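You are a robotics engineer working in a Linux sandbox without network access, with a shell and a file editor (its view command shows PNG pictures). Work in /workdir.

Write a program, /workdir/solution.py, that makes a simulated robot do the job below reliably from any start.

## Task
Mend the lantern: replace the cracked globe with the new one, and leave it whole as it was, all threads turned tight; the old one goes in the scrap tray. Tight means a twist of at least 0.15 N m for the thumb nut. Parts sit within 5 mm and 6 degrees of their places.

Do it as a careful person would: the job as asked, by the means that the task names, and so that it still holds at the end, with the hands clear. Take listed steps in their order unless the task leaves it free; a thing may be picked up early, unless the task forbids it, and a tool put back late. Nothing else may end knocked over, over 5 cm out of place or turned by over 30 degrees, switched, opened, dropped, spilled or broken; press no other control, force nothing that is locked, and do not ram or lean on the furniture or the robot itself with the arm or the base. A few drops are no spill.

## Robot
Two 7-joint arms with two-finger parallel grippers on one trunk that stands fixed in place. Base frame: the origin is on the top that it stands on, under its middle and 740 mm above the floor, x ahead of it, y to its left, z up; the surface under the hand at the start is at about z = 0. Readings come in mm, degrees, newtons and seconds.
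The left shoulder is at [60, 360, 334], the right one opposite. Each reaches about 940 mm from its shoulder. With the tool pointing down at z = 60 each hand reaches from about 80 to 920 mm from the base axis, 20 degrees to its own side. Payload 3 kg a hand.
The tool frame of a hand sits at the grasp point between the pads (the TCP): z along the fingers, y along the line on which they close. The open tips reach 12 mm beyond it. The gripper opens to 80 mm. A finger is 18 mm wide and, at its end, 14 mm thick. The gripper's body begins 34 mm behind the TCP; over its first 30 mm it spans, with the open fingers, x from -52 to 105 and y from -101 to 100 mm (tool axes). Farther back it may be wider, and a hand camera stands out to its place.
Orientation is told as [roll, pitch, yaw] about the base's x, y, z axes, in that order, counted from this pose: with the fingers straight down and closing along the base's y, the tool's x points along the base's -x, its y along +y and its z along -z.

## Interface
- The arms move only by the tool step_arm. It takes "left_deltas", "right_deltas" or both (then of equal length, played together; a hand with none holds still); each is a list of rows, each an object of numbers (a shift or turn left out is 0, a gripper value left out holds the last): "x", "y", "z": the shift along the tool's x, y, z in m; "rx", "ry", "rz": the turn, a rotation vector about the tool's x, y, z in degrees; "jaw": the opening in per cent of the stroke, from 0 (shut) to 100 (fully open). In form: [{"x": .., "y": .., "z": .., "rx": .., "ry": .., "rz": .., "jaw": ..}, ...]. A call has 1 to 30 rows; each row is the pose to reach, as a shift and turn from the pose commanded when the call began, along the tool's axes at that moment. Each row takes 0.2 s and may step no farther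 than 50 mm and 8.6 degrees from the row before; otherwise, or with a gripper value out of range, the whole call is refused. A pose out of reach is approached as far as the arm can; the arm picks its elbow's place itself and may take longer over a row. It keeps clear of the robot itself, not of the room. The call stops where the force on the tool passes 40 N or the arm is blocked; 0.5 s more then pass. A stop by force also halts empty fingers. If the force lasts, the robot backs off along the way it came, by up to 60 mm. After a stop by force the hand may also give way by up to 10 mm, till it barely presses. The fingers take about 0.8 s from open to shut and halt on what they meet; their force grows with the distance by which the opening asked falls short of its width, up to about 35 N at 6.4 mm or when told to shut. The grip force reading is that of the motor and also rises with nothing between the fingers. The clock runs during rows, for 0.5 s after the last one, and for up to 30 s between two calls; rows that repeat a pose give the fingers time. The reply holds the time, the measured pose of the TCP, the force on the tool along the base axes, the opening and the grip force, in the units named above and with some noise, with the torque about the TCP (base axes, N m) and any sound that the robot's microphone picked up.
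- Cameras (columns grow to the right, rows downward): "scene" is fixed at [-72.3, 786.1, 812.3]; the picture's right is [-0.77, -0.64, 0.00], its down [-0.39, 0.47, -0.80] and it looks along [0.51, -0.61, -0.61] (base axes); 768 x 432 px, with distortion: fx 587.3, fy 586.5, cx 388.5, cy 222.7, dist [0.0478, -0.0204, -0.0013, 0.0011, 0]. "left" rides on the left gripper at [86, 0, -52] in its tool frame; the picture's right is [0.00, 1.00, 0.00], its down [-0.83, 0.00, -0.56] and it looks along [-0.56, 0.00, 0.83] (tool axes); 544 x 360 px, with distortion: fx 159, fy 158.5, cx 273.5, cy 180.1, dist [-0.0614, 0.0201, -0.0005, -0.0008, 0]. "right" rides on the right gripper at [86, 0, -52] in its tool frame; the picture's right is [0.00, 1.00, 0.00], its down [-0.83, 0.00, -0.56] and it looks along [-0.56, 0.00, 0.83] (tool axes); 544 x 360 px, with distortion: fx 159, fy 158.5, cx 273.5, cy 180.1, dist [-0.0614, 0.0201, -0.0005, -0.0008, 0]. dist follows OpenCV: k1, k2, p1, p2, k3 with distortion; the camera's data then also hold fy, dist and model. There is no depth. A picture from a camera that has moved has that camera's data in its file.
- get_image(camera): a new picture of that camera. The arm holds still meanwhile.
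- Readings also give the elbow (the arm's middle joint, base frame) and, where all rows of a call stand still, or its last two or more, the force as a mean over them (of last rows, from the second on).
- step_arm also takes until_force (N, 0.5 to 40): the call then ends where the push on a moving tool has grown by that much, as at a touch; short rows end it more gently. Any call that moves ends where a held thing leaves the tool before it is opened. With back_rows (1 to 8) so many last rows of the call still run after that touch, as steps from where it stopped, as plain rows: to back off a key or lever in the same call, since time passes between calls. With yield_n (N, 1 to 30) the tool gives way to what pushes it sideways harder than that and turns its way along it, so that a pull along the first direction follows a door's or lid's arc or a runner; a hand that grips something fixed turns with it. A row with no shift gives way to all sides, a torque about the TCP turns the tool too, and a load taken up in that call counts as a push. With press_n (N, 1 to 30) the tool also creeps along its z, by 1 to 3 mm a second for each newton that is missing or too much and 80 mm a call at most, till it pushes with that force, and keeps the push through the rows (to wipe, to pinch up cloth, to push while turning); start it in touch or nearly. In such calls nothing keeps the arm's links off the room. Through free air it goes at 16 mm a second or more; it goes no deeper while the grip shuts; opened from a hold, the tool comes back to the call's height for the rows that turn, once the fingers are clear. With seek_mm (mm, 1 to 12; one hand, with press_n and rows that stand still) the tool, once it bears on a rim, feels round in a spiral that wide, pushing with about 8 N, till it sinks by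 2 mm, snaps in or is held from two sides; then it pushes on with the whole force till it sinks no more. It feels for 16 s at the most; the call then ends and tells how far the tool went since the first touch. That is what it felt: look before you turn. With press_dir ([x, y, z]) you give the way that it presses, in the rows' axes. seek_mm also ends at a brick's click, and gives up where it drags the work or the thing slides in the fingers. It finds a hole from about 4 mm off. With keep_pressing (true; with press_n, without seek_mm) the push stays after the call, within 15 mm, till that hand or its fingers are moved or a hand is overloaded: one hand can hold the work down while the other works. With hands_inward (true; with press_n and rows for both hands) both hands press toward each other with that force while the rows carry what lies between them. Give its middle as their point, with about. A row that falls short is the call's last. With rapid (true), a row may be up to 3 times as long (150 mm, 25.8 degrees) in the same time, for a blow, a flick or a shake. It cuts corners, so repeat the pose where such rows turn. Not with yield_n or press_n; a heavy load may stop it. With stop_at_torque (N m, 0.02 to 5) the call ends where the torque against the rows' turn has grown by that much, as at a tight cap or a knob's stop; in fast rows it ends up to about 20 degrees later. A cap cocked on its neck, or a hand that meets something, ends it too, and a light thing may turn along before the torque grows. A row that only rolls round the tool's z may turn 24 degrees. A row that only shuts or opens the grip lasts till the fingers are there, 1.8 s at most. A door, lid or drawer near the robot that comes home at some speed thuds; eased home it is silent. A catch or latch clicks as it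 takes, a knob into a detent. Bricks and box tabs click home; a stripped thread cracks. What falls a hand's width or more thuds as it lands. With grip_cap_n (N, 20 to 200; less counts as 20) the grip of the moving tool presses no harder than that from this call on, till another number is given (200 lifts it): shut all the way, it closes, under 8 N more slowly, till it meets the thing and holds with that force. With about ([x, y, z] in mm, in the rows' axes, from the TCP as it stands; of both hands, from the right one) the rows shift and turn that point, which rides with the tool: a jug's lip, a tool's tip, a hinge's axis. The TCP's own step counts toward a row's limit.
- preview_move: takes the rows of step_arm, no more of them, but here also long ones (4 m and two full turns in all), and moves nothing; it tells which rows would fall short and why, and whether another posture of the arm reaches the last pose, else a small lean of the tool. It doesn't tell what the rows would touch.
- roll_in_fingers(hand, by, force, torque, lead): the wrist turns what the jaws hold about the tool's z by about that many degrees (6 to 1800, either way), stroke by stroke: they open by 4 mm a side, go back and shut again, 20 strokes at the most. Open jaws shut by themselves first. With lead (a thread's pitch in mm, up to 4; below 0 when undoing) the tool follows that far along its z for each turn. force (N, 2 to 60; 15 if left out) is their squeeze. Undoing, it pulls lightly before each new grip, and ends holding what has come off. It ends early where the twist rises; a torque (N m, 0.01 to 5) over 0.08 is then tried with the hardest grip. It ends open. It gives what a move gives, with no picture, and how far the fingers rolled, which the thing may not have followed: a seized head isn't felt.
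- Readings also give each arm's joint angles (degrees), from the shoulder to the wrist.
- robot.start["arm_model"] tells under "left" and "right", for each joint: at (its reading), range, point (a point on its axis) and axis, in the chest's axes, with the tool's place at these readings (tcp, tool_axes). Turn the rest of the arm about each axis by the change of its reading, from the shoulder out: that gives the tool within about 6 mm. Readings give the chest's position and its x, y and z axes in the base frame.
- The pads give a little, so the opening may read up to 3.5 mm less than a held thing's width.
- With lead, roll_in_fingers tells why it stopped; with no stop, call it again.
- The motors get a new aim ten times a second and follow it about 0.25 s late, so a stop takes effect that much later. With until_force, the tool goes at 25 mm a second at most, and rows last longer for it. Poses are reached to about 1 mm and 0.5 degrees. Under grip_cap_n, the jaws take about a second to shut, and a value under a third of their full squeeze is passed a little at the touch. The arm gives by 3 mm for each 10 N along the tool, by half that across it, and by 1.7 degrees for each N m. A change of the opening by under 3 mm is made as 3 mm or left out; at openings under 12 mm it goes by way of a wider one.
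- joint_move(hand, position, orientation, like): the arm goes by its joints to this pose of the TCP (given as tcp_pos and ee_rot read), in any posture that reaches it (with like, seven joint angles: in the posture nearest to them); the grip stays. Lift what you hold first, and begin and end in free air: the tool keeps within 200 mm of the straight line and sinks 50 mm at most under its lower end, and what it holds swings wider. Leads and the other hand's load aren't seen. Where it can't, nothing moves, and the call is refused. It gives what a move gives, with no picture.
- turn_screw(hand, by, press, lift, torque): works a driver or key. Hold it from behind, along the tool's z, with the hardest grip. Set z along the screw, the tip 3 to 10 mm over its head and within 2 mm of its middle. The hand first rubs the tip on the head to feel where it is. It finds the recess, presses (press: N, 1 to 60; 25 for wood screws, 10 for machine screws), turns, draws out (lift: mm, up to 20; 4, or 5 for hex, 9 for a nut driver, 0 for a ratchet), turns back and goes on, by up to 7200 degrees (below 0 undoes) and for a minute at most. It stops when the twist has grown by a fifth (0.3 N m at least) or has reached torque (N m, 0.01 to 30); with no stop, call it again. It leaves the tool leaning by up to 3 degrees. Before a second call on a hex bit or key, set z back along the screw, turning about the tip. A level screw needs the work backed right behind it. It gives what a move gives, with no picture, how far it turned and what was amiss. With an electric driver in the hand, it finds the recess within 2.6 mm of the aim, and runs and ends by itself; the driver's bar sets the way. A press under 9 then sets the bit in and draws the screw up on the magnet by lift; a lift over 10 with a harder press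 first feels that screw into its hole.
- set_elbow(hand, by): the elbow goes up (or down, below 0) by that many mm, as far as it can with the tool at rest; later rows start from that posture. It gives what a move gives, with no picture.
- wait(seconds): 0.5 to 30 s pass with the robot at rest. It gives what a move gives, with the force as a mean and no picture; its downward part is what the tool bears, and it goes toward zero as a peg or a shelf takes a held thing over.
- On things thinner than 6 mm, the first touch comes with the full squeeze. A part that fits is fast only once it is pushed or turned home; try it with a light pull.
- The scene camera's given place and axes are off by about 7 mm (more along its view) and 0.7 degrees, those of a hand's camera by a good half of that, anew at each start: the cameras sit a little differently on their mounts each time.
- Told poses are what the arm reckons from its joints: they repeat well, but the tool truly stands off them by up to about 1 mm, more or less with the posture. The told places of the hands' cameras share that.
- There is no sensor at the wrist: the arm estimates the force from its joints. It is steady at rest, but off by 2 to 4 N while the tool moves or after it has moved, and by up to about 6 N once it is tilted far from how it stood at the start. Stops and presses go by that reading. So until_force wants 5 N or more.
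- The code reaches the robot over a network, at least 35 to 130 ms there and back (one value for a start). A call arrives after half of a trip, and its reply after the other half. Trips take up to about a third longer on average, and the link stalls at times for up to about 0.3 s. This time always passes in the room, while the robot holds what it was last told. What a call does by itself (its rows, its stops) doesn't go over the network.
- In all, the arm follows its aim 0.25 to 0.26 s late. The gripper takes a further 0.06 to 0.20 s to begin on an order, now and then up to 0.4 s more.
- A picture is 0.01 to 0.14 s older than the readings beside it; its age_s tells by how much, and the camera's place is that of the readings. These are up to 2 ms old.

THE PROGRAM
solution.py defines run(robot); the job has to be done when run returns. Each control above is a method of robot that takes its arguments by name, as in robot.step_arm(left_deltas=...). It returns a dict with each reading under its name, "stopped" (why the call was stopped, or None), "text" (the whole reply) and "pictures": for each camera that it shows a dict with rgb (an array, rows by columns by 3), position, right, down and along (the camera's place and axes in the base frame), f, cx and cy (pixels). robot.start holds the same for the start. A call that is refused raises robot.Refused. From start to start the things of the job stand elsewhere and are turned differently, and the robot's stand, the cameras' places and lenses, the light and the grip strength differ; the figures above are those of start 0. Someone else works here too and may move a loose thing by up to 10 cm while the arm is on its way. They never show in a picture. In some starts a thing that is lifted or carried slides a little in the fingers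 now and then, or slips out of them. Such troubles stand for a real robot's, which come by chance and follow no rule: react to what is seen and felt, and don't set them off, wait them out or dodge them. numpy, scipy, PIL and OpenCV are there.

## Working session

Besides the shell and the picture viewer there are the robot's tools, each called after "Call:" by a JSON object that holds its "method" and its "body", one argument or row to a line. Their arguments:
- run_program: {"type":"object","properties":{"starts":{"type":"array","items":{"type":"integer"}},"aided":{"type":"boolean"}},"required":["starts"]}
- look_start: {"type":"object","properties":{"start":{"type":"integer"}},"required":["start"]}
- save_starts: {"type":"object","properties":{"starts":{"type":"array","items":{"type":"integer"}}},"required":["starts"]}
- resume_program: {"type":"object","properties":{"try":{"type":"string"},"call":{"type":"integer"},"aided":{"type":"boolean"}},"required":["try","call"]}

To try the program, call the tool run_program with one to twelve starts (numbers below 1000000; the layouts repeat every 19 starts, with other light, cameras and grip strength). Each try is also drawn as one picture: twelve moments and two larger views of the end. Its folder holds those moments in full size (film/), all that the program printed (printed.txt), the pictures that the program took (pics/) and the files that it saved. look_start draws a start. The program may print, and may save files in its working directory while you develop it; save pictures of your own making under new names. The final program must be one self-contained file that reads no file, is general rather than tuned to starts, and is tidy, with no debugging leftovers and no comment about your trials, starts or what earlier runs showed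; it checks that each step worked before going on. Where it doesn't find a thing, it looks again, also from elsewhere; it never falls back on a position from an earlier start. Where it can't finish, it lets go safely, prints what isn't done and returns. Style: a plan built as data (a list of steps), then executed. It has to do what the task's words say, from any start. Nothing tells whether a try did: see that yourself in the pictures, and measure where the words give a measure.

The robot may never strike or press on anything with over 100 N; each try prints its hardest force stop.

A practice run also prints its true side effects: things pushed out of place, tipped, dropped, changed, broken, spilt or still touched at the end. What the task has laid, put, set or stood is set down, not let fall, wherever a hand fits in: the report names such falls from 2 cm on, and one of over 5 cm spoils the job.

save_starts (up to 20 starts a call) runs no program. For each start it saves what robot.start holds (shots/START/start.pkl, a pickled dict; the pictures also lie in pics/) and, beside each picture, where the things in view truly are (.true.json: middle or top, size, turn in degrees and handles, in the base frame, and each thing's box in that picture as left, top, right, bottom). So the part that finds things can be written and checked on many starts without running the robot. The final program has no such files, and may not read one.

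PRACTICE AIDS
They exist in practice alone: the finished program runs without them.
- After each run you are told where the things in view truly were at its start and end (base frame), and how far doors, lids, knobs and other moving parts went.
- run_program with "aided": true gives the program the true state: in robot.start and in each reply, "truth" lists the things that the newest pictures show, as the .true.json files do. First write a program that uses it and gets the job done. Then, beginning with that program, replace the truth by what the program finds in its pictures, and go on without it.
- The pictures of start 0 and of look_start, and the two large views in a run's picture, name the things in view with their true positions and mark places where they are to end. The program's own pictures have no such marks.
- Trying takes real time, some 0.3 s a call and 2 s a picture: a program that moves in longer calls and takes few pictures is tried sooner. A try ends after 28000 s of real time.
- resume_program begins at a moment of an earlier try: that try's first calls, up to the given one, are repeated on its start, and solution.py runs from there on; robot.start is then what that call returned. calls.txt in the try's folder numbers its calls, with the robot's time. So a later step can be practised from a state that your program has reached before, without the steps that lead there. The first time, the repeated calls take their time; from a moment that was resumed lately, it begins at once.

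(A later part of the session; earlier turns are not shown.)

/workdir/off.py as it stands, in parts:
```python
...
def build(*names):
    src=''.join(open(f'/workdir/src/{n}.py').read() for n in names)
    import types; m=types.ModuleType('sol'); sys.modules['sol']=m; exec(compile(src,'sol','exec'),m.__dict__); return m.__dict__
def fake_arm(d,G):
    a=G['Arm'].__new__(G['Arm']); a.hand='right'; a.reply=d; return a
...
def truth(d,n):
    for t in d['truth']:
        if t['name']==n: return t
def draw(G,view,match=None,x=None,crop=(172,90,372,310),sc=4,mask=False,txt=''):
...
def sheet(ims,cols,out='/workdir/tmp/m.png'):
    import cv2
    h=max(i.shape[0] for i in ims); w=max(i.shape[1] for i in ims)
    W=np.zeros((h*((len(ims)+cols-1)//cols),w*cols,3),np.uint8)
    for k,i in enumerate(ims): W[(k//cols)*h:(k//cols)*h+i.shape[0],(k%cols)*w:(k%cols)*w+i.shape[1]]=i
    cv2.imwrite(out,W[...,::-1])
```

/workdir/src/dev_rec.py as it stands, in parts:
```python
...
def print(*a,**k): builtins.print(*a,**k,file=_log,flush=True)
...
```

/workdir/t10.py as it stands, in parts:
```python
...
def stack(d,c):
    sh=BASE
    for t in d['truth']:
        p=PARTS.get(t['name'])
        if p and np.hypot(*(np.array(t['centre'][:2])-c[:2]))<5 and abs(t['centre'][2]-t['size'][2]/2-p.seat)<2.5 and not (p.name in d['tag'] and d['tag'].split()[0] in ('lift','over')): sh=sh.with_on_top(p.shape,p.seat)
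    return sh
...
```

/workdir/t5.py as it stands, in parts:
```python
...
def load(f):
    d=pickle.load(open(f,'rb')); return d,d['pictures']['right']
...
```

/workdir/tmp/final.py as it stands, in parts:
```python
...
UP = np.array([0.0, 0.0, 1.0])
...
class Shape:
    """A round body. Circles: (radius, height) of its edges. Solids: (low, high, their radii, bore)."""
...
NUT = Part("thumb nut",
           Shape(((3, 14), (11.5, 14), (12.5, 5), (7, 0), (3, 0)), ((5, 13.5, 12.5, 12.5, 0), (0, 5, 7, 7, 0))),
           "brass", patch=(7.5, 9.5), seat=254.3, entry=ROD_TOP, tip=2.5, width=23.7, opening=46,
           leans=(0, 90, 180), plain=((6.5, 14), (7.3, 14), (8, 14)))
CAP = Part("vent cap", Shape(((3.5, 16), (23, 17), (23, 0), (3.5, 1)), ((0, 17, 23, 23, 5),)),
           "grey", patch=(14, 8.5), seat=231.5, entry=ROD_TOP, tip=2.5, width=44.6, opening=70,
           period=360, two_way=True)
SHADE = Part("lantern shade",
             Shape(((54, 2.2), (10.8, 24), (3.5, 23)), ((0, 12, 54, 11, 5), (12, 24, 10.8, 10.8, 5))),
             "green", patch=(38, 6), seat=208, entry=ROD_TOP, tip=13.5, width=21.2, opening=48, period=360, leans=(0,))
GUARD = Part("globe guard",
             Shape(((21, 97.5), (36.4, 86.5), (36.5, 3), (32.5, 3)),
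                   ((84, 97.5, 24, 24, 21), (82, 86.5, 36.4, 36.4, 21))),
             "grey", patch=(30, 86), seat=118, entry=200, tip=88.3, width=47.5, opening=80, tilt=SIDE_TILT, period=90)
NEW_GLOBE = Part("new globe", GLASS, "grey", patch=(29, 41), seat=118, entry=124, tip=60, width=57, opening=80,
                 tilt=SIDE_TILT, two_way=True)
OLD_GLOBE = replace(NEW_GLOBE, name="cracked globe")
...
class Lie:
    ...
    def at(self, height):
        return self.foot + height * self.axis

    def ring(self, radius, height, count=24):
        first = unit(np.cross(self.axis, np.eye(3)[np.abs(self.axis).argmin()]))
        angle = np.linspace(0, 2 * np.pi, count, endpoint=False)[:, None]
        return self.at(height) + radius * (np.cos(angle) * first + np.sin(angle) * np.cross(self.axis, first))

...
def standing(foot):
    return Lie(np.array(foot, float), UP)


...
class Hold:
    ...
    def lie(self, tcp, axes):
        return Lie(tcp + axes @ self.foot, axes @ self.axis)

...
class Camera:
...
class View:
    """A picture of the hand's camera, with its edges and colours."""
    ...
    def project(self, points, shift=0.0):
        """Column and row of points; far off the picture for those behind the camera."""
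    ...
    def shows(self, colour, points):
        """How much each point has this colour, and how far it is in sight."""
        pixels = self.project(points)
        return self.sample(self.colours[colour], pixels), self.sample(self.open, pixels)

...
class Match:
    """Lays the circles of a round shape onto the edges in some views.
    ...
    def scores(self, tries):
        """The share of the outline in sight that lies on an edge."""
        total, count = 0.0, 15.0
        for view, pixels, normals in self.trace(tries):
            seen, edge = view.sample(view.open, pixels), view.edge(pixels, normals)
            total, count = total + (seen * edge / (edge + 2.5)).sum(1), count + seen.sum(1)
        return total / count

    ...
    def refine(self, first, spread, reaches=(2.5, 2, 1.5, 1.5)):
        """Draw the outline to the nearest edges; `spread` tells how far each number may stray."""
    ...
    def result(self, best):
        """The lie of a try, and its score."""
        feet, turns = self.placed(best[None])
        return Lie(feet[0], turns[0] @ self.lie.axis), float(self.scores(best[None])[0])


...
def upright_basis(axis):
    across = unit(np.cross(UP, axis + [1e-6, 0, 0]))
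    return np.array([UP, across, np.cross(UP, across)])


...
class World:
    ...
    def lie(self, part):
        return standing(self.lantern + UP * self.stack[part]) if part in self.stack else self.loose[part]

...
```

```bash
cd /workdir; cat off.py show.py src/dev_log.py src/dev_rec.py src/dev_base.py; cat t19.py; ls runs | tail -30; nproc; df -h . | tail -1
```

```text
import pickle,glob,sys,os
import numpy as np
from types import SimpleNamespace as NS
np.set_printoptions(precision=2,suppress=True,linewidth=200)
def build(*names):
    src=''.join(open(f'/workdir/src/{n}.py').read() for n in names)
    import types; m=types.ModuleType('sol'); sys.modules['sol']=m; exec(compile(src,'sol','exec'),m.__dict__); return m.__dict__
def fake_arm(d,G):
    a=G['Arm'].__new__(G['Arm']); a.hand='right'; a.reply=d; return a
def snaps(run,pat): return [pickle.load(open(f,'rb')) for f in sorted(glob.glob(f'/workdir/runs/{run}/snap_*{pat}*.pkl'))]
def truth(d,n):
    for t in d['truth']:
        if t['name']==n: return t
def draw(G,view,match=None,x=None,crop=(172,90,372,310),sc=4,mask=False,txt=''):
    import cv2
    im=view.picture['rgb'].copy()
    if mask: im=(im*(0.6+0.4*view.open[...,None])).astype(np.uint8)
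    l,t,r,b=crop; im=cv2.resize(im[t:b,l:r],None,fx=sc,fy=sc,interpolation=cv2.INTER_CUBIC)
    if match is not None:
        for v,p,n in match.trace(x[None]):
            if v is view:
                for u in p[0]: cv2.circle(im,(int(round((u[0]-l+.5)*sc-.5)),int(round((u[1]-t+.5)*sc-.5))),1,(0,255,255),-1)
    cv2.putText(im,txt,(3,14),0,0.5,(255,0,255),1)
    return im
def sheet(ims,cols,out='/workdir/tmp/m.png'):
    import cv2
    h=max(i.shape[0] for i in ims); w=max(i.shape[1] for i in ims)
    W=np.zeros((h*((len(ims)+cols-1)//cols),w*cols,3),np.uint8)
    for k,i in enumerate(ims): W[(k//cols)*h:(k//cols)*h+i.shape[0],(k%cols)*w:(k%cols)*w+i.shape[1]]=i
    cv2.imwrite(out,W[...,::-1])
"""show.py cols scale run:idx[:l,t,r,b] ..."""
from off import *
import cv2
cols,sc=int(sys.argv[1]),float(sys.argv[2]); ims=[]
for a in sys.argv[3:]:
    run,idx,*c=a.split(':')
    for i in idx.split(','):
        d=pickle.load(open(glob.glob(f'/workdir/runs/{run}/snap_{int(i):03d}_*')[0],'rb')); im=d['pictures']['right']['rgb']
        if c: l,t,r,b=map(int,c[0].split(',')); im=im[t:b,l:r]
        im=cv2.resize(im,None,fx=sc,fy=sc,interpolation=cv2.INTER_CUBIC); cv2.putText(im,f"{run[4:]} {i} {d['tag']}",(3,14),0,0.45,(255,0,255),1); ims.append(im)
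sheet(ims,cols)

# ---- development logging
np.set_printoptions(precision=1,suppress=True,linewidth=200)
import time as _time
_R=None
def _true(part):
    t=_R.truth.get(part.name)
    return '' if t is None else f"true c={t['centre']} tilt {t['tilt']} yaw {t['yaw']}"
def _wrap(cls,name,after):
    f=getattr(cls,name)
    def g(self,*a,**k):
        r=f(self,*a,**k); after(self,r,*a,**k); return r
    setattr(cls,name,g)
def _tagged(self):
    st=[]; f=sys._getframe(1)
    while f and len(st)<2:
        if f.f_code.co_name not in('look_from','<listcomp>','g','<lambda>'): st.append(f.f_code.co_name)
        f=f.f_back
    _R.tag='-'.join(st[::-1]); _R.extra=dict(mount=self.camera.mount,wood=self.camera.wood,lantern=self.world.lantern,hold=self.hold and (self.hold.part.name,self.hold.foot,self.hold.axis)); return _look(self)
_look=Job.look; Job.look=_tagged
_wrap(World,'match_lie',lambda s,r,v,p,near,ax: print(f"   [{_R.calls}|{_R.n-1}] lie {p.name} near {near[:2]} c={r[0].at(p.shape.height/2)} lean {r[0].lean:.0f} az {bearing(r[0].axis):.0f} score {r[1]:.2f}",_true(p)))
_wrap(World,'match_on_rod',lambda s,r,v,p: print(f"   [{_R.calls}|{_R.n-1}] rod {p.name} {s.lantern[:2]} h {r[0]:.1f} score {r[1]:.2f}",_true(p)))
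_wrap(World,'note_lantern',lambda s,r,f,sc: (sc<0.45 or apart(f,s.lantern)>0.6) and print(f"   lantern seen {f[:2]} {sc:.2f}"))
_wrap(World,'note_missing',lambda s,r,v: r and print(f"   [{_R.calls}|{_R.n-1}] missing",r))
_wrap(World,'likely_spots',lambda s,r,v,p: print("   spots",p.name,[x[:2].tolist() for x in r],_true(p)))
_wrap(Job,'calibrate',lambda s,r,v: print("   mount",s.camera.mount,s.world.lantern,_true(NUT)))
_wrap(Job,'press_down',lambda s,r,g,a: print(f"   [{_R.calls}] down {g} high {r:.1f} F {s.arm.read('ft_force')}"))
_wrap(Routes,'carry',lambda s,r,*a: print(f"   [{_R.calls}] carry to {r.goal} room {r.room:.2f} az {r.way[0,3]:.0f}->{r.way[3,3]:.0f} tilt {r.way[0,4]:.0f}->{r.way[3,4]:.0f} level {r.hold.level:.0f}"))
_reach=Job.reach
def _reach2(self,route):
    if route.way is not None: print(f"   [{_R.calls}] reach {route.way[2]} room {route.room:.2f} q {route.posture.round()}")
    return _reach(self,route)
Job.reach=_reach2
_watch=Job.watch_hold
def _watch2(self):
    h=self.hold; v=_watch(self); p=h.part; t=_R.truth.get(p.name); c=self.hold.lie(self.arm.tcp,self.arm.axes).at(p.shape.height/2)
    if self.hold is not h: print(f"   [{_R.calls}|{_R.n-1}] SLID",self.hold.foot-h.foot,f"level {self.hold.level:.0f}")
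    if t is not None and (np.abs(c-t['centre']).max()>2.5 or t['tilt']>2): print(f"   [{_R.calls}|{_R.n-1}] hold off",c-t['centre'],'tilt',t['tilt'])
    return v
Job.watch_hold=_watch2
_run=run
def run(robot):
    global _R
    _R=Recorder(robot); t=_time.process_time()
    try: _run(_R)
    except Exception:
        import traceback; print(traceback.format_exc()); raise
    print('clock',_R.last['clock'],'cpu',round(_time.process_time()-t))
    builtins.print([l.strip() for l in open('log.txt') if 'trouble' in l or 'Not done' in l or 'mended' in l or 'SLID' in l])
# ---- development recorder
import pickle, sys, builtins
_log=open('log.txt','w')
def print(*a,**k): builtins.print(*a,**k,file=_log,flush=True)
class Recorder:
    def __init__(s, robot):
        s._r=robot; s.start=robot.start; s.Refused=robot.Refused; s.last=robot.start; s.n=0; s.tag=''; s.extra={}; s.truth={}; s.calls=0
        s._note(robot.start)
    def _note(s,rep):
        for t in rep.get('truth') or []: s.truth[t['name']]=t
    def __getattr__(s,name):
        def f(**kw):
            rep=getattr(s._r,name)(**kw); s._note(rep); s.calls+=1
            if name=='get_image':
                d={k:v for k,v in s.last.items() if k not in('pictures','truth','arm_model')}; d.update(rep); d['tag']=s.tag; d['call']=s.calls; d.update(getattr(s,'extra',{}))
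                pickle.dump(d,open(f'snap_{s.n:03d}_{s.tag.replace(" ","-")}.pkl','wb')); s.n+=1
            else:
                s.last=rep
                tail=[l for l in rep['text'].split('chest axes')[1].split('\n')[1:] if l and 'head pan' not in l]
                snd=[l for l in rep['text'].split('\n') if 'sound' in l or 'hear' in l]
                if (tail or snd or rep['stopped']) and not (name=='step_arm' and not snd and 'as much as was asked' in (rep['stopped'] or '')):
                    print(f"      [{s.calls}] t={rep['clock']} {name} p={rep['right_tcp_pos']} F={rep['right_ft_force']} M={rep['right_moment']} w={rep['right_gripper_width']}", [t[:130] for t in dict.fromkeys(tail+snd)])
            return rep
        return f

def dev_start(robot):
    import os,re
    np.set_printoptions(precision=1,suppress=True,linewidth=200)
    if 'arm_model' not in robot.start:
        robot.start['arm_model']=pickle.load(open('/workdir/shots/0/start.pkl','rb'))['arm_model']
from off import *
import cv2,time,json
G=build('a_head','b_arm','c_parts','e_view','f_world','d_plan','g_job'); globals().update({k:v for k,v in G.items() if not k.startswith('__')})
def setup(base):
    ds=snaps(base,'survey')+snaps(base,'calib'); cam=Camera(np.zeros(6)); w=World()
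    V=lambda d: View(d['pictures']['right'],fake_arm(d,G),cam)
    vs=[V(d) for d in ds]; w.find_lantern(vs[:3]); m=Match(vs,w.lantern_shape(),standing(w.lantern)); b=m.refine(np.zeros(11),[5,5,0,0,0,4,4,6,.5,.5,.5],(12,10,8,8,6,6,4,4,3,3,2,1.5,1.5)); w.lantern=m.result(b)[0].foot; cam.mount=b[5:]; w.find_tray(vs[:3]); return w,V
def show(w,vs,part,c,txt):
    A=any_axes(part); out=[]
    for ax in ([UP],[-UP],[a for a in A if abs(a[2])<.5]):
        lie,sc=w.match_lie(vs,part,np.array([*c[:2],0.])+[6,-5,0],ax); out.append(f"{(lie.at(part.shape.height/2)-c)[:2]} {bearing(lie.axis):.0f} {sc:.2f}")
    print(txt,' | '.join(out))
if __name__=='__main__':
  for run,base,part in (('011_start102','010_start102',CAP),('012_start105','010_start105',NUT)):
    w,V=setup(base); ds=snaps(run,''); T={t['name']:t for d in ds for t in d['truth']}; t=T[part.name]
    for sel in ((2,3),(2,4),(3,4),(2,3,4),(1,3,4)): show(w,[V(ds[k]) for k in sel],part,np.array(t['centre']),str(sel))
  for s in (101,106,107,110):
    w,V=setup(f'010_start{s}'); ds=[snaps(f'010_start{s}','left-thumb')[0],snaps(f'010_start{s}','near-thumb')[1]]
    show(w,[V(d) for d in ds],NUT,np.array(truth(ds[0],'thumb nut')['centre']),str([fake_arm(d,G).pose[3].round() for d in ds]))
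010_start105
010_start106
010_start107
010_start108
010_start109
010_start110
010_start111
010_start112
011_start102
012_start105
013_start0
013_start1
013_start2
013_start3
013_start4
013_start5
013_start6
013_start7
013_start8
013_start9
014_start101
014_start102
014_start103
014_start104
014_start105
014_start106
014_start108
014_start109
014_start111
014_start112
2
/dev/vda        252G  3.3G   78G   5% /
```

```bash
cd /workdir; for s in 101 108 111; do echo == $s; grep -v "^\[" runs/014_start$s/log.txt | head -60; done; head -50 runs/014_start108/log.txt
```

```text
== 101
move the left arm out of the way
find the lantern, the new globe and the scrap tray
   mount [ 0.7 -0.5 -3.9 -0.3 -0.1 -0.1] [379.9 105.7   0. ] true c=[381.0, 106.0, 255.0] tilt 0 yaw -110.0
   spots new globe [[270.0, -70.0], [270.0, -25.0], [250.0, 645.0], [375.0, -220.0]] true c=[271.0, -54.0, 41.0] tilt 0 yaw 30.0
   [26|10] lie new globe near [270. -70.] c=[270.2 -54.3  41. ] lean 0 az 0 score 0.49 true c=[271.0, -54.0, 41.0] tilt 0 yaw 30.0
unscrew the thumb nut and set it aside
   [29] reach [379.9 105.7 262.7 345.    0. ] room 1.00 q [  54.    1.    1.  108.   -0.   72. -109.]
   [33|13] rod thumb nut [379.9 105.6] h 248.2 score 0.57 true c=[381.0, 106.0, 255.0] tilt 0 yaw -110.0
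      [40] t=141.2 roll_in_fingers p=[381.0, 105.8, 265.8] F=[-0.1, -1.1, -0.3] M=[0.26, -0.06, 0.15] w=38.0 ['fingers rolled: -980.0', 'strokes: 6']
      [41] t=215.7 roll_in_fingers p=[381.1, 105.8, 268.2] F=[-0.1, 0.8, 0.3] M=[0.04, -0.13, -0.08] w=37.7 ['fingers rolled: -900.0', 'strokes: 6']
      [42] t=246.8 roll_in_fingers p=[380.6, 104.8, 274.2] F=[-0.3, 0.3, -1.1] M=[0.09, 0.06, 0.13] w=23.8 ['fingers rolled: -360.0', 'strokes: 3', 'stopped: it has come off its thread and is still held']
   [44] carry to [435. -70.   0.] room 1.00 az 65->-55 tilt 1->0 level 0
   [53] down [435. -70.   0.] high 0.2 F [ 0.3 -0.7  2.7]
   [56|16] lie thumb nut near [435. -70.] c=[433.5 -69.8   7. ] lean 0 az 0 score 0.62 true c=[435.0, -70.0, 7.0] tilt 0 yaw -160.0
lift off the vent cap
   [59] reach [379.9 105.6 246.   15.    0. ] room 1.00 q [  52.    1.    3.  108.   -0.   72. -139.]
   [63|19] rod vent cap [379.9 105.6] h 231.4 score 0.50 true c=[381.0, 106.0, 240.0] tilt 0 yaw -109.0
   [71] carry to [510. -70.   0.] room 1.00 az 15->-15 tilt -0->0 level 0
   [80] down [510. -70.   0.] high 0.4 F [-0.1 -0.2  1.3]
   [83|22] lie vent cap near [510. -70.] c=[509.9 -70.1   8.5] lean 0 az 0 score 0.64 true c=[511.0, -70.0, 9.0] tilt 0 yaw -139.0
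lift off the shade
   [86] reach [379.9 105.6 233.5 330.    0. ] room 1.00 q [ 55.   1.   0. 108.  -0.  72. -94.]
   [90|25] rod lantern shade [380.  105.7] h 207.8 score 0.70 true c=[381.0, 106.0, 220.0] tilt 0 yaw -109.0
   [98] carry to [625. -95.   0.] room 1.00 az -30->-60 tilt 0->0 level 0
   [107] down [625. -95.   0.] high 1.0 F [-0.1 -0.3  3.2]
   [110|28] lie lantern shade near [625. -95.] c=[625.3 -95.9  12. ] lean 0 az 0 score 0.75 true c=[626.0, -96.0, 12.0] tilt 0 yaw -139.0
lift off the globe guard
   [113] reach [380.  105.7 219.5 135.   65. ] room 1.00 q [ 31.   7.  -1. 111.  61.  90.  58.]
   [117|31] rod globe guard [380.  105.7] h 118.0 score 0.61 true c=[381.0, 106.0, 167.0] tilt 0 yaw -109.0
   [126] carry to [ 555. -210.    0.] room 1.00 az 135->105 tilt 65->65 level 65
   [135] down [ 555. -210.    0.] high -0.5 F [ 0.2 -2.9  2. ]
   [138|34] lie globe guard near [ 555. -210.] c=[ 554.4 -210.9   48.8] lean 0 az 0 score 0.72 true c=[555.0, -210.0, 49.0] tilt 0 yaw -139.0
put the cracked globe into the scrap tray
   [141] reach [380.  105.7 191.2 135.   65. ] room 1.00 q [ -4.   8.  36. 112.  58.  87.  60.]
   [145|37] rod cracked globe [380.  105.6] h 117.6 score 0.50 true c=[381.0, 106.0, 159.0] tilt 0 yaw -109.0
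   [154] carry to [ 375. -220.    4.] room 0.99 az 135->255 tilt 65->65 level 65
   [163] down [ 375. -220.    4.] high 0.1 F [ 2.1 -1.2  2. ]
   [166|40] lie cracked globe near [ 375. -220.] c=[ 374.  -218.6   45. ] lean 0 az 0 score 0.38 true c=[375.0, -219.0, 45.0] tilt 0 yaw 10.0
fit the new globe
   [169] reach [270.2 -54.3  73.2 165.   65. ] room 0.76 q [ 28.  -1.  -3. 119.  40. 115.  39.]
   [173|43] lie new globe near [270.2 -54.3] c=[270.6 -54.6  41. ] lean 0 az 0 score 0.44 true c=[271.0, -54.0, 41.0] tilt 0 yaw 30.0
   [181] carry to [380.  105.6 118. ] room 1.00 az 165->135 tilt 65->65 level 65
   [190] down [380.  105.6 118. ] high 0.6 F [ 1.  -2.9  3.4]
   [193|46] rod new globe [379.8 105.5] h 119.5 score 0.48 true c=[380.0, 105.0, 159.0] tilt 0 yaw 0.0
put the globe guard back
   [196] reach [ 554.4 -210.9  101.5  105.    65. ] room 1.00 q [ -9.   6.  -1. 112.  56.  99.  54.]
   [200|49] lie globe guard near [ 554.4 -210.9] c=[ 554.4 -210.8   48.8] lean 0 az 0 score 0.70 true c=[555.0, -210.0, 49.0] tilt 0 yaw -139.0
   [208] carry to [379.8 105.5 118. ] room 1.00 az 105->135 tilt 65->65 level 65
   [218] down [379.8 105.5 118. ] high 0.5 F [ 1.1 -2.9  3.6]
   [221|52] rod globe guard [379.6 105.2] h 119.3 score 0.62 true c=[380.0, 105.0, 167.0] tilt 0 yaw -109.0
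put the shade back
   [224] reach [625.3 -95.9  25.5 300.    0. ] room 1.00 q [ 25.  11.   0.  94.  -0.  75. -95.]
   [228|55] lie lantern shade near [625.3 -95.9] c=[625.3 -96.   12. ] lean 0 az 0 score 0.75 true c=[626.0, -96.0, 12.0] tilt 0 yaw -139.0
   [232] carry to [379.6 105.2 208. ] room 1.00 az -60->-30 tilt 0->0 level 0
   [239] down [379.6 105.2 208. ] high -0.6 F [-0.1 -0.5  1.3]
   [242|57] rod lantern shade [379.4 105.4] h 207.9 score 0.70 true c=[380.0, 106.0, 220.0] tilt 0 yaw -109.0
put the vent cap back
   [245] reach [509.9 -70.1  14.5 300.    0. ] room 1.00 q [ 33.  -4.  -0. 114.  -0.  71. -87.]
   [249|60] lie vent cap near [509.9 -70.1] c=[509.6 -69.9   8.5] lean 0 az 0 score 0.63 true c=[511.0, -70.0, 9.0] tilt 0 yaw -139.0
   [253] carry to [379.4 105.4 231.5] room 1.00 az -60->-30 tilt 0->0 level 0
== 108
move the left arm out of the way
find the lantern, the new globe and the scrap tray
   mount [-4.1  1.5 -5.5  0.2 -0.1  0.2] [459.8 137.5   0. ] true c=[460.0, 137.0, 255.0] tilt 0 yaw -83.0
   spots new globe [[330.0, -35.0], [300.0, 0.0], [280.0, -240.0], [775.0, 195.0]] true c=[318.0, -23.0, 41.0] tilt 0 yaw 154.0
   [26|10] lie new globe near [330. -35.] c=[317.  -21.5  40.9] lean 0 az 0 score 0.52 true c=[318.0, -23.0, 41.0] tilt 0 yaw 154.0
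unscrew the thumb nut and set it aside
   [29] reach [459.8 137.5 262.7 180.    0. ] room 1.00 q [53. 14. -2. 90.  1. 76. 51.]
   [33|13] rod thumb nut [459.9 137.6] h 248.4 score 0.46 true c=[460.0, 137.0, 255.0] tilt 0 yaw -83.0
      [40] t=129.6 roll_in_fingers p=[460.6, 136.9, 264.3] F=[0.9, -1.4, 0.6] M=[0.0, 0.08, -0.12] w=38.2 ['fingers rolled: -970.0', 'strokes: 6']
      [41] t=191.1 roll_in_fingers p=[460.6, 136.5, 266.1] F=[-0.8, -1.1, 0.2] M=[-0.11, -0.2, -0.06] w=38.0 ['fingers rolled: -740.0', 'strokes: 5']
      [42] t=236.3 roll_in_fingers p=[460.1, 137.1, 271.5] F=[-0.2, 0.1, 0.3] M=[-0.1, -0.11, -0.22] w=23.8 ['fingers rolled: -540.0', 'strokes: 4', 'stopped: it has come off its thread and is still held']
   [44] carry to [285. 195.   0.] room 0.70 az 89->-181 tilt 1->0 level 0
   [54] down [285. 195.   0.] high -1.9 F [ 0.6 -0.3  1.4]
   [57|16] lie thumb nut near [285. 195.] c=[284.7 196.4   7. ] lean 0 az 0 score 0.51 true c=[285.0, 195.0, 7.0] tilt 0 yaw 102.0
lift off the vent cap
   [60] reach [459.9 137.6 246.  180.    0. ] room 0.98 q [53. 14. -2. 90.  1. 76. 51.]
   [64|19] rod vent cap [459.8 137.7] h 231.4 score 0.53 true c=[460.0, 137.0, 240.0] tilt 0 yaw -83.0
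   [72] carry to [555. -20.   0.] room 0.98 az 180->270 tilt -0->0 level 0
   [81] down [555. -20.   0.] high 0.1 F [0.4 0.  1.6]
   [84|22] lie vent cap near [555. -20.] c=[554.5 -18.4   8.5] lean 0 az 0 score 0.60 true c=[555.0, -19.0, 9.0] tilt 0 yaw 8.0
lift off the shade
   [87] reach [459.8 137.7 233.5 315.    0. ] room 1.00 q [ 52.  14.  -1.  90.   0.  76. -84.]
   [91|25] rod lantern shade [460.  137.7] h 207.9 score 0.70 true c=[460.0, 137.0, 220.0] tilt 0 yaw -83.0
   [99] carry to [455. -80.   0.] room 1.00 az -45->-75 tilt 0->0 level 0
   [108] down [455. -80.   0.] high -0.2 F [ 1.  -1.1  0.5]
   [111|28] lie lantern shade near [455. -80.] c=[455.3 -81.3  12. ] lean 0 az 0 score 0.74 true c=[456.0, -82.0, 12.0] tilt 0 yaw -113.0
lift off the globe guard
   [114] reach [460.  137.7 219.5 120.   65. ] room 1.00 q [ 29.  10.   1. 108.  67.  79.  64.]
   [118|31] rod globe guard [460.  137.5] h 118.1 score 0.56 true c=[460.0, 137.0, 167.0] tilt 0 yaw -83.0
   [127] carry to [220. 130.   0.] room 1.00 az 120->150 tilt 65->65 level 65
   [136] down [220. 130.   0.] high -0.4 F [2.  1.4 2.9]
   [139|34] lie globe guard near [220. 130.] c=[220.6 131.   48.8] lean 0 az 0 score 0.78 true c=[221.0, 130.0, 49.0] tilt 0 yaw -53.0
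put the cracked globe into the scrap tray
   [142] reach [460.  137.5 191.2 135.   65. ] room 1.00 q [28. 22.  1. 91. 60. 94. 63.]
   [146|37] rod cracked globe [459.9 137.5] h 117.6 score 0.46 true c=[460.0, 137.0, 159.0] tilt 0 yaw -83.0
   [155] carry to [ 280. -255.    4.] room 1.00 az 135->165 tilt 65->65 level 65
   [164] down [ 280. -255.    4.] high 0.1 F [3.4 1.8 3.6]
   [167|40] lie cracked globe near [ 280. -255.] c=[ 280.3 -253.8   45. ] lean 0 az 0 score 0.47 true c=[281.0, -255.0, 45.0] tilt 0 yaw -53.0
fit the new globe
   [170] reach [317.  -21.5  73.1 165.   65. ] room 1.00 q [ 28.   8.  -2. 107.  42. 116.  41.]
   [174|43] lie new globe near [317.  -21.5] c=[317.2 -22.   41. ] lean 0 az 0 score 0.43 true c=[318.0, -23.0, 41.0] tilt 0 yaw 154.0
   [182] carry to [459.9 137.5 118. ] room 1.00 az 165->135 tilt 65->65 level 65
   [187] down [459.9 137.5 118. ] high -0.1 F [1.7 0.3 2.8]
   [190|46] rod new globe [459.6 137.7] h 118.1 score 0.46 true c=[460.0, 138.0, 159.0] tilt 0 yaw 124.0
put the globe guard back
   [193] reach [220.6 131.  101.6 150.   65. ] room 1.00 q [ 46.  -1.  -2. 121.  61.  90.  56.]
   [197|49] lie globe guard near [220.6 131. ] c=[220.7 130.8  48.8] lean 0 az 0 score 0.78 true c=[221.0, 130.0, 49.0] tilt 0 yaw -53.0
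   [205] carry to [459.6 137.7 118. ] room 1.00 az 150->120 tilt 65->65 level 65
   [215] down [459.6 137.7 118. ] high 0.3 F [1.1 0.3 1.9]
   [218|52] rod globe guard [459.7 137.7] h 119.3 score 0.58 true c=[460.0, 137.0, 167.0] tilt 0 yaw -83.0
put the shade back
   [221] reach [455.3 -81.3  25.5 300.    0. ] room 1.00 q [ 35. -13.  -0. 123.  -0.  70. -85.]
   [225|55] lie lantern shade near [455.3 -81.3] c=[455.4 -81.3  12. ] lean 0 az 0 score 0.75 true c=[456.0, -82.0, 12.0] tilt 0 yaw -113.0
   [233] carry to [459.7 137.7 208. ] room 1.00 az -60->-30 tilt 0->0 level 0
   [240] down [459.7 137.7 208. ] high -0.5 F [ 0.4 -1.2  0.3]
   [243|57] rod lantern shade [459.8 137.9] h 208.0 score 0.69 true c=[460.0, 138.0, 220.0] tilt 0 yaw -83.0
put the vent cap back
   [246] reach [554.5 -18.4  14.5   0.    0. ] room 1.00 q [  30.    7.    5.   99.   -1.   73. -145.]
   [250|60] lie vent cap near [554.5 -18.4] c=[554.4 -18.4   8.5] lean 0 az 0 score 0.64 true c=[555.0, -19.0, 9.0] tilt 0 yaw 8.0
   [257] carry to [459.8 137.9 231.5] room 1.00 az -0->-90 tilt -0->0 level 0
== 111
move the left arm out of the way
find the lantern, the new globe and the scrap tray
   mount [-2.9  0.2  3.2 -0.2  0.4  0.4] [491.7  17.4   0. ] true c=[493.0, 17.0, 255.0] tilt 0 yaw -173.0
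   spots new globe [[280.0, 100.0], [280.0, 55.0], [285.0, -155.0], [165.0, -500.0]] true c=[282.0, 74.0, 41.0] tilt 0 yaw -107.0
   [26|10] lie new globe near [280. 100.] c=[280.7  74.4  41. ] lean 0 az 0 score 0.53 true c=[282.0, 74.0, 41.0] tilt 0 yaw -107.0
unscrew the thumb nut and set it aside
   [29] reach [491.7  17.4 262.7 315.    0. ] room 1.00 q [ 41.   2.   0. 106.  -0.  72. -94.]
   [33|13] rod thumb nut [491.6  17.2] h 248.2 score 0.24 true c=[493.0, 17.0, 255.0] tilt 0 yaw -173.0
  trouble: the thumb nut is not on the lantern
   [52|21] rod thumb nut [491.7  17.4] h 249.4 score 0.61 true c=[493.0, 17.0, 255.0] tilt 0 yaw -173.0
   [55] reach [491.7  17.4 263.9 315.    0. ] room 1.00 q [ 41.   2.   0. 106.  -0.  72. -94.]
   [59|24] rod thumb nut [491.8  17.3] h 248.3 score 0.26 true c=[493.0, 17.0, 255.0] tilt 0 yaw -173.0
  trouble: the thumb nut is not on the lantern
   [78|32] rod thumb nut [491.7  17.4] h 248.7 score 0.58 true c=[493.0, 17.0, 255.0] tilt 0 yaw -173.0
   [81] reach [491.7  17.4 263.2 315.    0. ] room 1.00 q [ 41.   2.   0. 106.  -0.  72. -94.]
   [85|35] rod thumb nut [491.6  17.3] h 248.3 score 0.25 true c=[493.0, 17.0, 255.0] tilt 0 yaw -173.0
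  trouble: the thumb nut is not on the lantern
   [104|43] rod thumb nut [491.5  17.4] h 248.5 score 0.60 true c=[493.0, 17.0, 255.0] tilt 0 yaw -173.0
   [107] reach [491.5  17.4 263.  315.    0. ] room 1.00 q [ 41.   2.   0. 106.  -0.  72. -94.]
   [111|46] rod thumb nut [491.5  17.4] h 249.8 score 0.22 true c=[493.0, 17.0, 255.0] tilt 0 yaw -173.0
  trouble: the thumb nut is not on the lantern
   [130|54] rod thumb nut [491.6  17.6] h 249.4 score 0.60 true c=[493.0, 17.0, 255.0] tilt 0 yaw -173.0
   [133] reach [491.6  17.6 263.9   0.    0. ] room 0.91 q [  38.    2.    3.  106.   -0.   72. -139.]
   [137|57] rod thumb nut [491.7  17.4] h 248.1 score 0.53 true c=[493.0, 17.0, 255.0] tilt 0 yaw -173.0
      [144] t=302.4 roll_in_fingers p=[493.3, 17.3, 265.2] F=[3.1, -0.5, -1.2] M=[-0.04, 0.25, 0.07] w=37.8 ['fingers rolled: -950.0', 'strokes: 6']
      [145] t=375.0 roll_in_fingers p=[492.9, 16.7, 268.3] F=[0.6, 1.3, -1.3] M=[-0.27, 0.07, 0.08] w=37.5 ['fingers rolled: -900.0', 'strokes: 6']
      [146] t=405.5 roll_in_fingers p=[493.5, 16.8, 274.0] F=[1.1, 2.2, -0.3] M=[-0.36, 0.04, 0.04] w=23.5 ['fingers rolled: -360.0', 'strokes: 3', 'stopped: it has come off its thread and is still held']
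   [148] carry to [ 595. -135.    0.] room 0.85 az 49->-11 tilt 0->0 level 0
   [155] down [ 595. -135.    0.] high -0.2 F [1.7 2.1 0.4]
   [158|60] lie thumb nut near [ 595. -135.] c=[ 593.8 -134.9    7. ] lean 0 az 0 score 0.58 true c=[596.0, -135.0, 7.0] tilt 0 yaw -176.0
lift off the vent cap
   [161] reach [491.7  17.4 246.  315.    0. ] room 1.00 q [ 41.   2.   0. 106.  -0.  72. -94.]
   [165|63] rod vent cap [491.7  17.4] h 231.5 score 0.54 true c=[493.0, 17.0, 240.0] tilt 0 yaw -173.0
   [173] carry to [ 465. -165.    0.] room 1.00 az -45->-75 tilt 0->0 level 0
   [175|64] hold off [-0.6  2.9 -1.3] tilt 0
   [182] down [ 465. -165.    0.] high -0.7 F [0.5 1.2 0.4]
   [185|66] lie vent cap near [ 465. -165.] c=[ 464.7 -166.3    8.5] lean 0 az 0 score 0.64 true c=[466.0, -167.0, 9.0] tilt 0 yaw 157.0
lift off the shade
   [188] reach [491.7  17.4 233.5 315.    0. ] room 1.00 q [ 41.   2.   0. 106.  -0.  72. -94.]
   [192|69] rod lantern shade [491.7  17.3] h 208.1 score 0.69 true c=[493.0, 17.0, 220.0] tilt 0 yaw -173.0
   [200] carry to [ 560. -240.    0.] room 1.00 az -45->-75 tilt -0->0 level 0
   [209] down [ 560. -240.    0.] high 0.7 F [ 2.6  1.1 -1.4]
   [212|72] lie lantern shade near [ 560. -240.] c=[ 559.1 -240.4   12.1] lean 0 az 0 score 0.75 true c=[561.0, -241.0, 12.0] tilt 0 yaw 157.0
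lift off the globe guard
   [215] reach [491.7  17.3 219.5 150.   65. ] room 1.00 q [ 18.  32.   1.  74.  50. 117.  55.]
   [219|75] rod globe guard [491.9  17.5] h 121.2 score 0.55 true c=[493.0, 17.0, 167.0] tilt 0 yaw -173.0
   [228] carry to [ 430. -260.    0.] room 1.00 az 150->150 tilt 65->65 level 65
   [233] down [ 430. -260.    0.] high 0.4 F [ 3.9  1.8 -1. ]
   [236|78] lie globe guard near [ 430. -260.] c=[ 431.5 -260.7   48.8] lean 0 az 0 score 0.76 true c=[432.0, -261.0, 49.0] tilt 0 yaw -173.0
put the cracked globe into the scrap tray
   [239] reach [491.9  17.5 191.2 345.   65. ] room 1.00 q [ 65.  -8.  -2. 130. -74.  67. -64.]
   [243|81] rod cracked globe [491.9  17.4] h 117.8 score 0.43 true c=[494.0, 17.0, 159.0] tilt 0 yaw -173.0
   [252] carry to [ 270. -150.    4.] room 1.00 az -15->-105 tilt 65->65 level 65
   [261] down [ 270. -150.    4.] high -0.0 F [2.  5.8 3.4]
   [264|84] lie cracked globe near [ 270. -150.] c=[ 269.  -150.9   45. ] lean 0 az 0 score 0.36 true c=[271.0, -152.0, 45.0] tilt 0 yaw 97.0
fit the new globe
   [267] reach [280.7  74.4  73.3 105.   65. ] room 0.60 q [ 41. -32.   1. 153.  80.  56.  68.]
   [271|87] lie new globe near [280.7  74.4] c=[280.9  74.4  41. ] lean 0 az 0 score 0.51 true c=[282.0, 74.0, 41.0] tilt 0 yaw -107.0
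   [279] carry to [491.9  17.4 118. ] room 0.96 az 105->105 tilt 65->65 level 65
   [286] down [491.9  17.4 118. ] high 0.8 F [ 3.6 -0.9 -3. ]
move the left arm out of the way
find the lantern, the new globe and the scrap tray
   mount [-4.1  1.5 -5.5  0.2 -0.1  0.2] [459.8 137.5   0. ] true c=[460.0, 137.0, 255.0] tilt 0 yaw -83.0
   spots new globe [[330.0, -35.0], [300.0, 0.0], [280.0, -240.0], [775.0, 195.0]] true c=[318.0, -23.0, 41.0] tilt 0 yaw 154.0
   [26|10] lie new globe near [330. -35.] c=[317.  -21.5  40.9] lean 0 az 0 score 0.52 true c=[318.0, -23.0, 41.0] tilt 0 yaw 154.0
unscrew the thumb nut and set it aside
   [29] reach [459.8 137.5 262.7 180.    0. ] room 1.00 q [53. 14. -2. 90.  1. 76. 51.]
   [33|13] rod thumb nut [459.9 137.6] h 248.4 score 0.46 true c=[460.0, 137.0, 255.0] tilt 0 yaw -83.0
      [40] t=129.6 roll_in_fingers p=[460.6, 136.9, 264.3] F=[0.9, -1.4, 0.6] M=[0.0, 0.08, -0.12] w=38.2 ['fingers rolled: -970.0', 'strokes: 6']
      [41] t=191.1 roll_in_fingers p=[460.6, 136.5, 266.1] F=[-0.8, -1.1, 0.2] M=[-0.11, -0.2, -0.06] w=38.0 ['fingers rolled: -740.0', 'strokes: 5']
      [42] t=236.3 roll_in_fingers p=[460.1, 137.1, 271.5] F=[-0.2, 0.1, 0.3] M=[-0.1, -0.11, -0.22] w=23.8 ['fingers rolled: -540.0', 'strokes: 4', 'stopped: it has come off its thread and is still held']
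   [44] carry to [285. 195.   0.] room 0.70 az 89->-181 tilt 1->0 level 0
   [54] down [285. 195.   0.] high -1.9 F [ 0.6 -0.3  1.4]
   [57|16] lie thumb nut near [285. 195.] c=[284.7 196.4   7. ] lean 0 az 0 score 0.51 true c=[285.0, 195.0, 7.0] tilt 0 yaw 102.0
lift off the vent cap
   [60] reach [459.9 137.6 246.  180.    0. ] room 0.98 q [53. 14. -2. 90.  1. 76. 51.]
   [64|19] rod vent cap [459.8 137.7] h 231.4 score 0.53 true c=[460.0, 137.0, 240.0] tilt 0 yaw -83.0
   [72] carry to [555. -20.   0.] room 0.98 az 180->270 tilt -0->0 level 0
   [81] down [555. -20.   0.] high 0.1 F [0.4 0.  1.6]
   [84|22] lie vent cap near [555. -20.] c=[554.5 -18.4   8.5] lean 0 az 0 score 0.60 true c=[555.0, -19.0, 9.0] tilt 0 yaw 8.0
lift off the shade
   [87] reach [459.8 137.7 233.5 315.    0. ] room 1.00 q [ 52.  14.  -1.  90.   0.  76. -84.]
   [91|25] rod lantern shade [460.  137.7] h 207.9 score 0.70 true c=[460.0, 137.0, 220.0] tilt 0 yaw -83.0
   [99] carry to [455. -80.   0.] room 1.00 az -45->-75 tilt 0->0 level 0
   [108] down [455. -80.   0.] high -0.2 F [ 1.  -1.1  0.5]
   [111|28] lie lantern shade near [455. -80.] c=[455.3 -81.3  12. ] lean 0 az 0 score 0.74 true c=[456.0, -82.0, 12.0] tilt 0 yaw -113.0
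lift off the globe guard
   [114] reach [460.  137.7 219.5 120.   65. ] room 1.00 q [ 29.  10.   1. 108.  67.  79.  64.]
   [118|31] rod globe guard [460.  137.5] h 118.1 score 0.56 true c=[460.0, 137.0, 167.0] tilt 0 yaw -83.0
   [127] carry to [220. 130.   0.] room 1.00 az 120->150 tilt 65->65 level 65
   [136] down [220. 130.   0.] high -0.4 F [2.  1.4 2.9]
   [139|34] lie globe guard near [220. 130.] c=[220.6 131.   48.8] lean 0 az 0 score 0.78 true c=[221.0, 130.0, 49.0] tilt 0 yaw -53.0
put the cracked globe into the scrap tray
   [142] reach [460.  137.5 191.2 135.   65. ] room 1.00 q [28. 22.  1. 91. 60. 94. 63.]
   [146|37] rod cracked globe [459.9 137.5] h 117.6 score 0.46 true c=[460.0, 137.0, 159.0] tilt 0 yaw -83.0
   [155] carry to [ 280. -255.    4.] room 1.00 az 135->165 tilt 65->65 level 65
   [164] down [ 280. -255.    4.] high 0.1 F [3.4 1.8 3.6]
   [167|40] lie cracked globe near [ 280. -255.] c=[ 280.3 -253.8   45. ] lean 0 az 0 score 0.47 true c=[281.0, -255.0, 45.0] tilt 0 yaw -53.0
fit the new globe
   [170] reach [317.  -21.5  73.1 165.   65. ] room 1.00 q [ 28.   8.  -2. 107.  42. 116.  41.]
   [174|43] lie new globe near [317.  -21.5] c=[317.2 -22.   41. ] lean 0 az 0 score 0.43 true c=[318.0, -23.0, 41.0] tilt 0 yaw 154.0
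   [182] carry to [459.9 137.5 118. ] room 1.00 az 165->135 tilt 65->65 level 65
   [187] down [459.9 137.5 118. ] high -0.1 F [1.7 0.3 2.8]
   [190|46] rod new globe [459.6 137.7] h 118.1 score 0.46 true c=[460.0, 138.0, 159.0] tilt 0 yaw 124.0
put the globe guard back
   [193] reach [220.6 131.  101.6 150.   65. ] room 1.00 q [ 46.  -1.  -2. 121.  61.  90.  56.]
   [197|49] lie globe guard near [220.6 131. ] c=[220.7 130.8  48.8] lean 0 az 0 score 0.78 true c=[221.0, 130.0, 49.0] tilt 0 yaw -53.0
   [205] carry to [459.6 137.7 118. ] room 1.00 az 150->120 tilt 65->65 level 65
   [215] down [459.6 137.7 118. ] high 0.3 F [1.1 0.3 1.9]
   [218|52] rod globe guard [459.7 137.7] h 119.3 score 0.58 true c=[460.0, 137.0, 167.0] tilt 0 yaw -83.0
```

```bash
cd /workdir; cat > h.py <<'E'
from off import *
import cv2,time,json
G=build('a_head','b_arm','c_parts','e_view','f_world','d_plan','g_job'); globals().update({k:v for k,v in G.items() if not k.startswith('__')})
PARTS={p.name:p for p in (NUT,CAP,SHADE,GUARD,NEW_GLOBE,OLD_GLOBE)}
def snap(run,i): return pickle.load(open(glob.glob(f'/workdir/runs/{run}/snap_{int(i):03d}_*')[0],'rb'))
def cam_of(run):
    d=pickle.load(open(sorted(glob.glob(f'/workdir/runs/{run}/snap_*'))[-1],'rb')); return Camera(d['mount'],d['wood'])
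def V(d,cam=None): return View(d['pictures']['right'],fake_arm(d,G),cam or Camera(d['mount'],d['wood']))
R14=[f'014_start{s}' for s in (101,102,103,104,105,106,108,109,111,112)]
E
cat > t22.py <<'E'
from h import *
ims=[]
for run,i in (('014_start111',13),('014_start111',57),('014_start108',70),('014_start108',87),('014_start108',13),('014_start101',13)):
    d=snap(run,i); v=V(d); t=truth(d,'thumb nut'); z=248.2 if t['centre'][2]<258 else 254.3
    m=Match([v],NUT.shape,standing(d['lantern']+UP*z),upright_basis(UP)); b=m.refine(np.zeros(11),[.7,.7,.7]); lie,sc=m.result(b)
    pl=Match([v],Shape(NUT.plain,NUT.shape.solids),lie).scores(np.zeros((1,11)))[0]
    sh,seen=v.shows('brass',lie.ring(*NUT.patch))
    print(run,i,d['tag'],sc,pl,sh.mean(),seen.mean(),fake_arm(d,G).pose)
    c=v.project(lie.at(7)).astype(int); ims.append(draw(G,v,None,None,crop=(c[0]-30,c[1]-30,c[0]+30,c[1]+30),sc=7,txt=f'{run} {i}'))
sheet(ims,3)
E
python3 t22.py
```

```text
014_start111 13 _reach2-reach 0.6467724861216096 0.15253138777722208 0.03989364 1.0 [491.5  17.6 332.9 -45.1   0.4]
014_start111 57 _reach2-reach 0.5977475108132084 0.131404474960498 1.0 1.0 [491.9  17.8 334.7  -0.1   0. ]
014_start108 70 _reach2-reach 0.6801154827423361 0.11507491963579355 0.0 1.0 [460.1 137.6 339.2 -45.    0.1]
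014_start108 87 _reach2-reach 0.6830507935805482 0.10611337575428252 0.0 1.0 [459.7 137.4 338.5 -44.9  -0.1]
014_start108 13 _reach2-reach 0.5192049498399022 0.12271167858205416 1.0 1.0 [ 460.2  137.5  333.1 -179.7   -0.1]
014_start101 13 _reach2-reach 0.6461939632915863 0.14362457173508836 0.99406105 1.0 [379.6 106.2 332.3 -14.7  -0.2]
```

View /workdir/tmp/m.png

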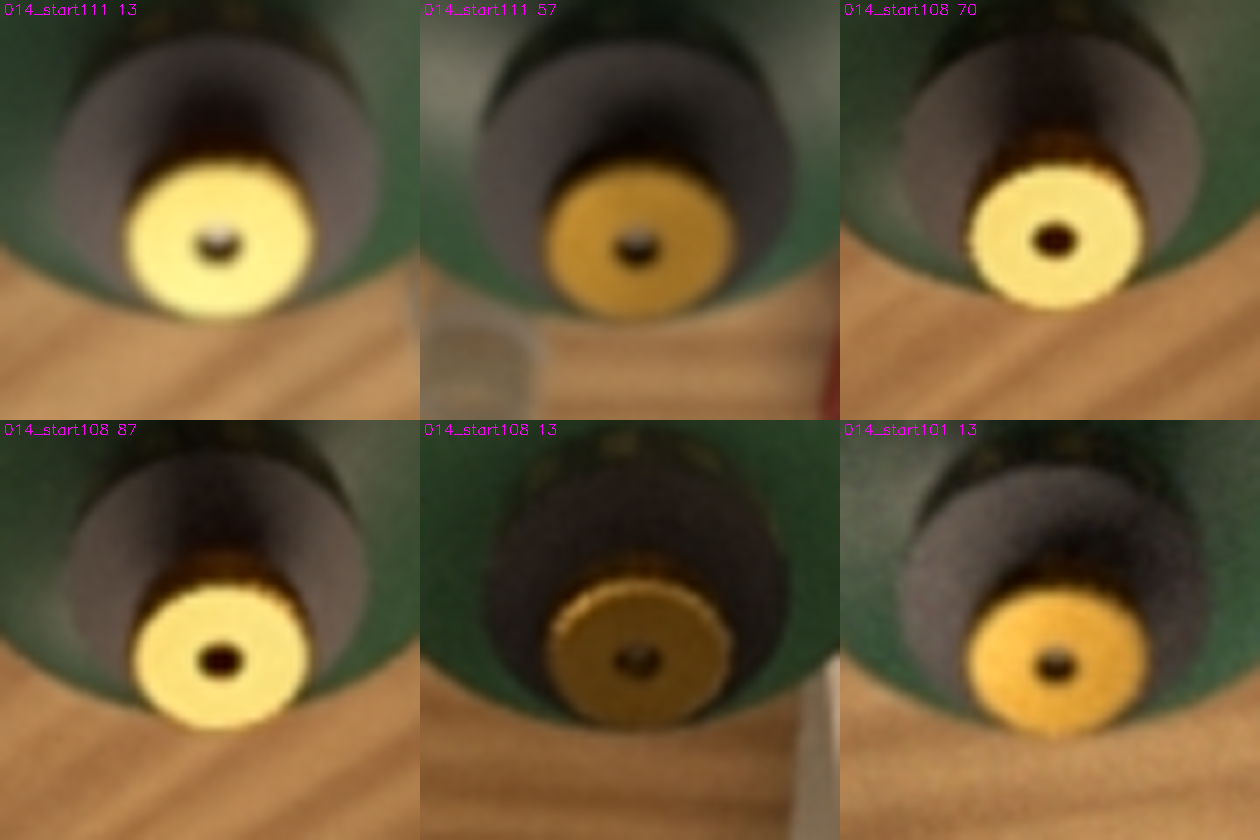

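```bash
cd /workdir; grep -n -B1 "tray" runs/014_start*/log.txt | grep -v "put the cracked\|find the lantern\|move the left" | grep "trouble\|missing" | cut -c1-150 | head -50
```

```text
runs/014_start101/log.txt:77:  trouble: the scrap tray is not in sight
runs/014_start102/log.txt:85:  trouble: the scrap tray is not in sight
runs/014_start102/log.txt:86:  trouble: the scrap tray is not in sight
runs/014_start102/log.txt:87:  trouble: the scrap tray is not in sight
runs/014_start102/log.txt:88:   [407|110] missing ['scrap tray']
runs/014_start103/log.txt:51:   [219|54] missing ['scrap tray']
runs/014_start103/log.txt:52:   [219|54] missing ['scrap tray']
runs/014_start103/log.txt:55:   [229|58] missing ['scrap tray']
runs/014_start103/log.txt:56:  trouble: the scrap tray is not where it was
runs/014_start103/log.txt-61-  trouble: it slipped out of the fingers
runs/014_start103/log.txt:62:   [268|71] missing ['scrap tray']
runs/014_start103/log.txt:63:   [268|71] missing ['scrap tray']
runs/014_start103/log.txt:66:   [278|75] missing ['scrap tray']
runs/014_start103/log.txt:67:  trouble: the scrap tray is not where it was
runs/014_start103/log.txt:68:   [289|80] missing ['scrap tray']
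runs/014_start103/log.txt:69:   [289|80] missing ['scrap tray']
runs/014_start103/log.txt:70:   [291|81] missing ['scrap tray']
runs/014_start103/log.txt:71:  trouble: the scrap tray is not where it was
runs/014_start103/log.txt-96-  trouble: it slipped out of the fingers
runs/014_start103/log.txt:97:   [404|104] missing ['scrap tray']
runs/014_start103/log.txt:98:   [404|104] missing ['scrap tray']
runs/014_start103/log.txt:100:   [414|108] missing ['scrap tray']
runs/014_start103/log.txt:101:  trouble: the scrap tray is not where it was
runs/014_start104/log.txt:101:   [447|126] missing ['scrap tray']
runs/014_start104/log.txt:102:  trouble: the scrap tray is not where it was
runs/014_start106/log.txt-71-  trouble: the fingers did not close on the vent cap
runs/014_start106/log.txt:72:  trouble: the scrap tray is not in sight
runs/014_start106/log.txt:73:  trouble: the scrap tray is not in sight
runs/014_start106/log.txt:80:   [361|98] missing ['scrap tray']
runs/014_start106/log.txt:81:  trouble: the scrap tray is not where it was
runs/014_start106/log.txt:85:  trouble: the scrap tray is not in sight
runs/014_start106/log.txt:86:  trouble: the scrap tray is not in sight
runs/014_start106/log.txt:106:  trouble: the scrap tray is not in sight
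runs/014_start106/log.txt:107:  trouble: the scrap tray is not in sight
runs/014_start106/log.txt:108:   [520|152] missing ['scrap tray']
runs/014_start106/log.txt:109:   [520|152] missing ['scrap tray']
runs/014_start106/log.txt:110:   [520|152] missing ['scrap tray']
runs/014_start108/log.txt:74:   [320|79] missing ['scrap tray']
runs/014_start108/log.txt:75:  trouble: the scrap tray is not where it was
runs/014_start108/log.txt-78-  trouble: the thumb nut is not on the lantern
runs/014_start108/log.txt:79:   [349|92] missing ['scrap tray']
runs/014_start108/log.txt-83-  trouble: the thumb nut is not on the lantern
runs/014_start108/log.txt:84:   [375|103] missing ['scrap tray']
runs/014_start108/log.txt:85:   [375|103] missing ['scrap tray']
runs/014_start108/log.txt:87:   [385|107] missing ['scrap tray']
runs/014_start108/log.txt:88:  trouble: the scrap tray is not where it was
runs/014_start108/log.txt-95-  trouble: the thumb nut is not on the lantern
runs/014_start108/log.txt:96:   [440|131] missing ['scrap tray']
runs/014_start108/log.txt:97:   [440|131] missing ['scrap tray']
runs/014_start108/log.txt:99:   [450|135] missing ['scrap tray']
```

```bash
cd /workdir; cat > t23.py <<'E'
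from h import *
ims=[]
for run,idx in (('014_start103',(0,54,58)),('014_start106',(0,98)),('014_start108',(79,))):
  cam=cam_of(run)
  for i in idx:
    d=snap(run,i); v=V(d,cam); t=truth(d,'scrap tray'); print(run,i,d['tag'],t)
    im=v.picture['rgb']; c=v.colours
    ims+= [im, (np.stack([c['red'],c['wood']*.5,c['grey']],-1)*255).astype(np.uint8)]
sheet(ims,4)
E
python3 t23.py
```

```text
014_start103 0 attempt-look_round None
014_start103 54 attempt-look_round None
014_start103 58 bring-glance None
014_start106 0 attempt-look_round None
014_start106 98 _watch2-watch_hold None
014_start108 79 tighten-glance None
```

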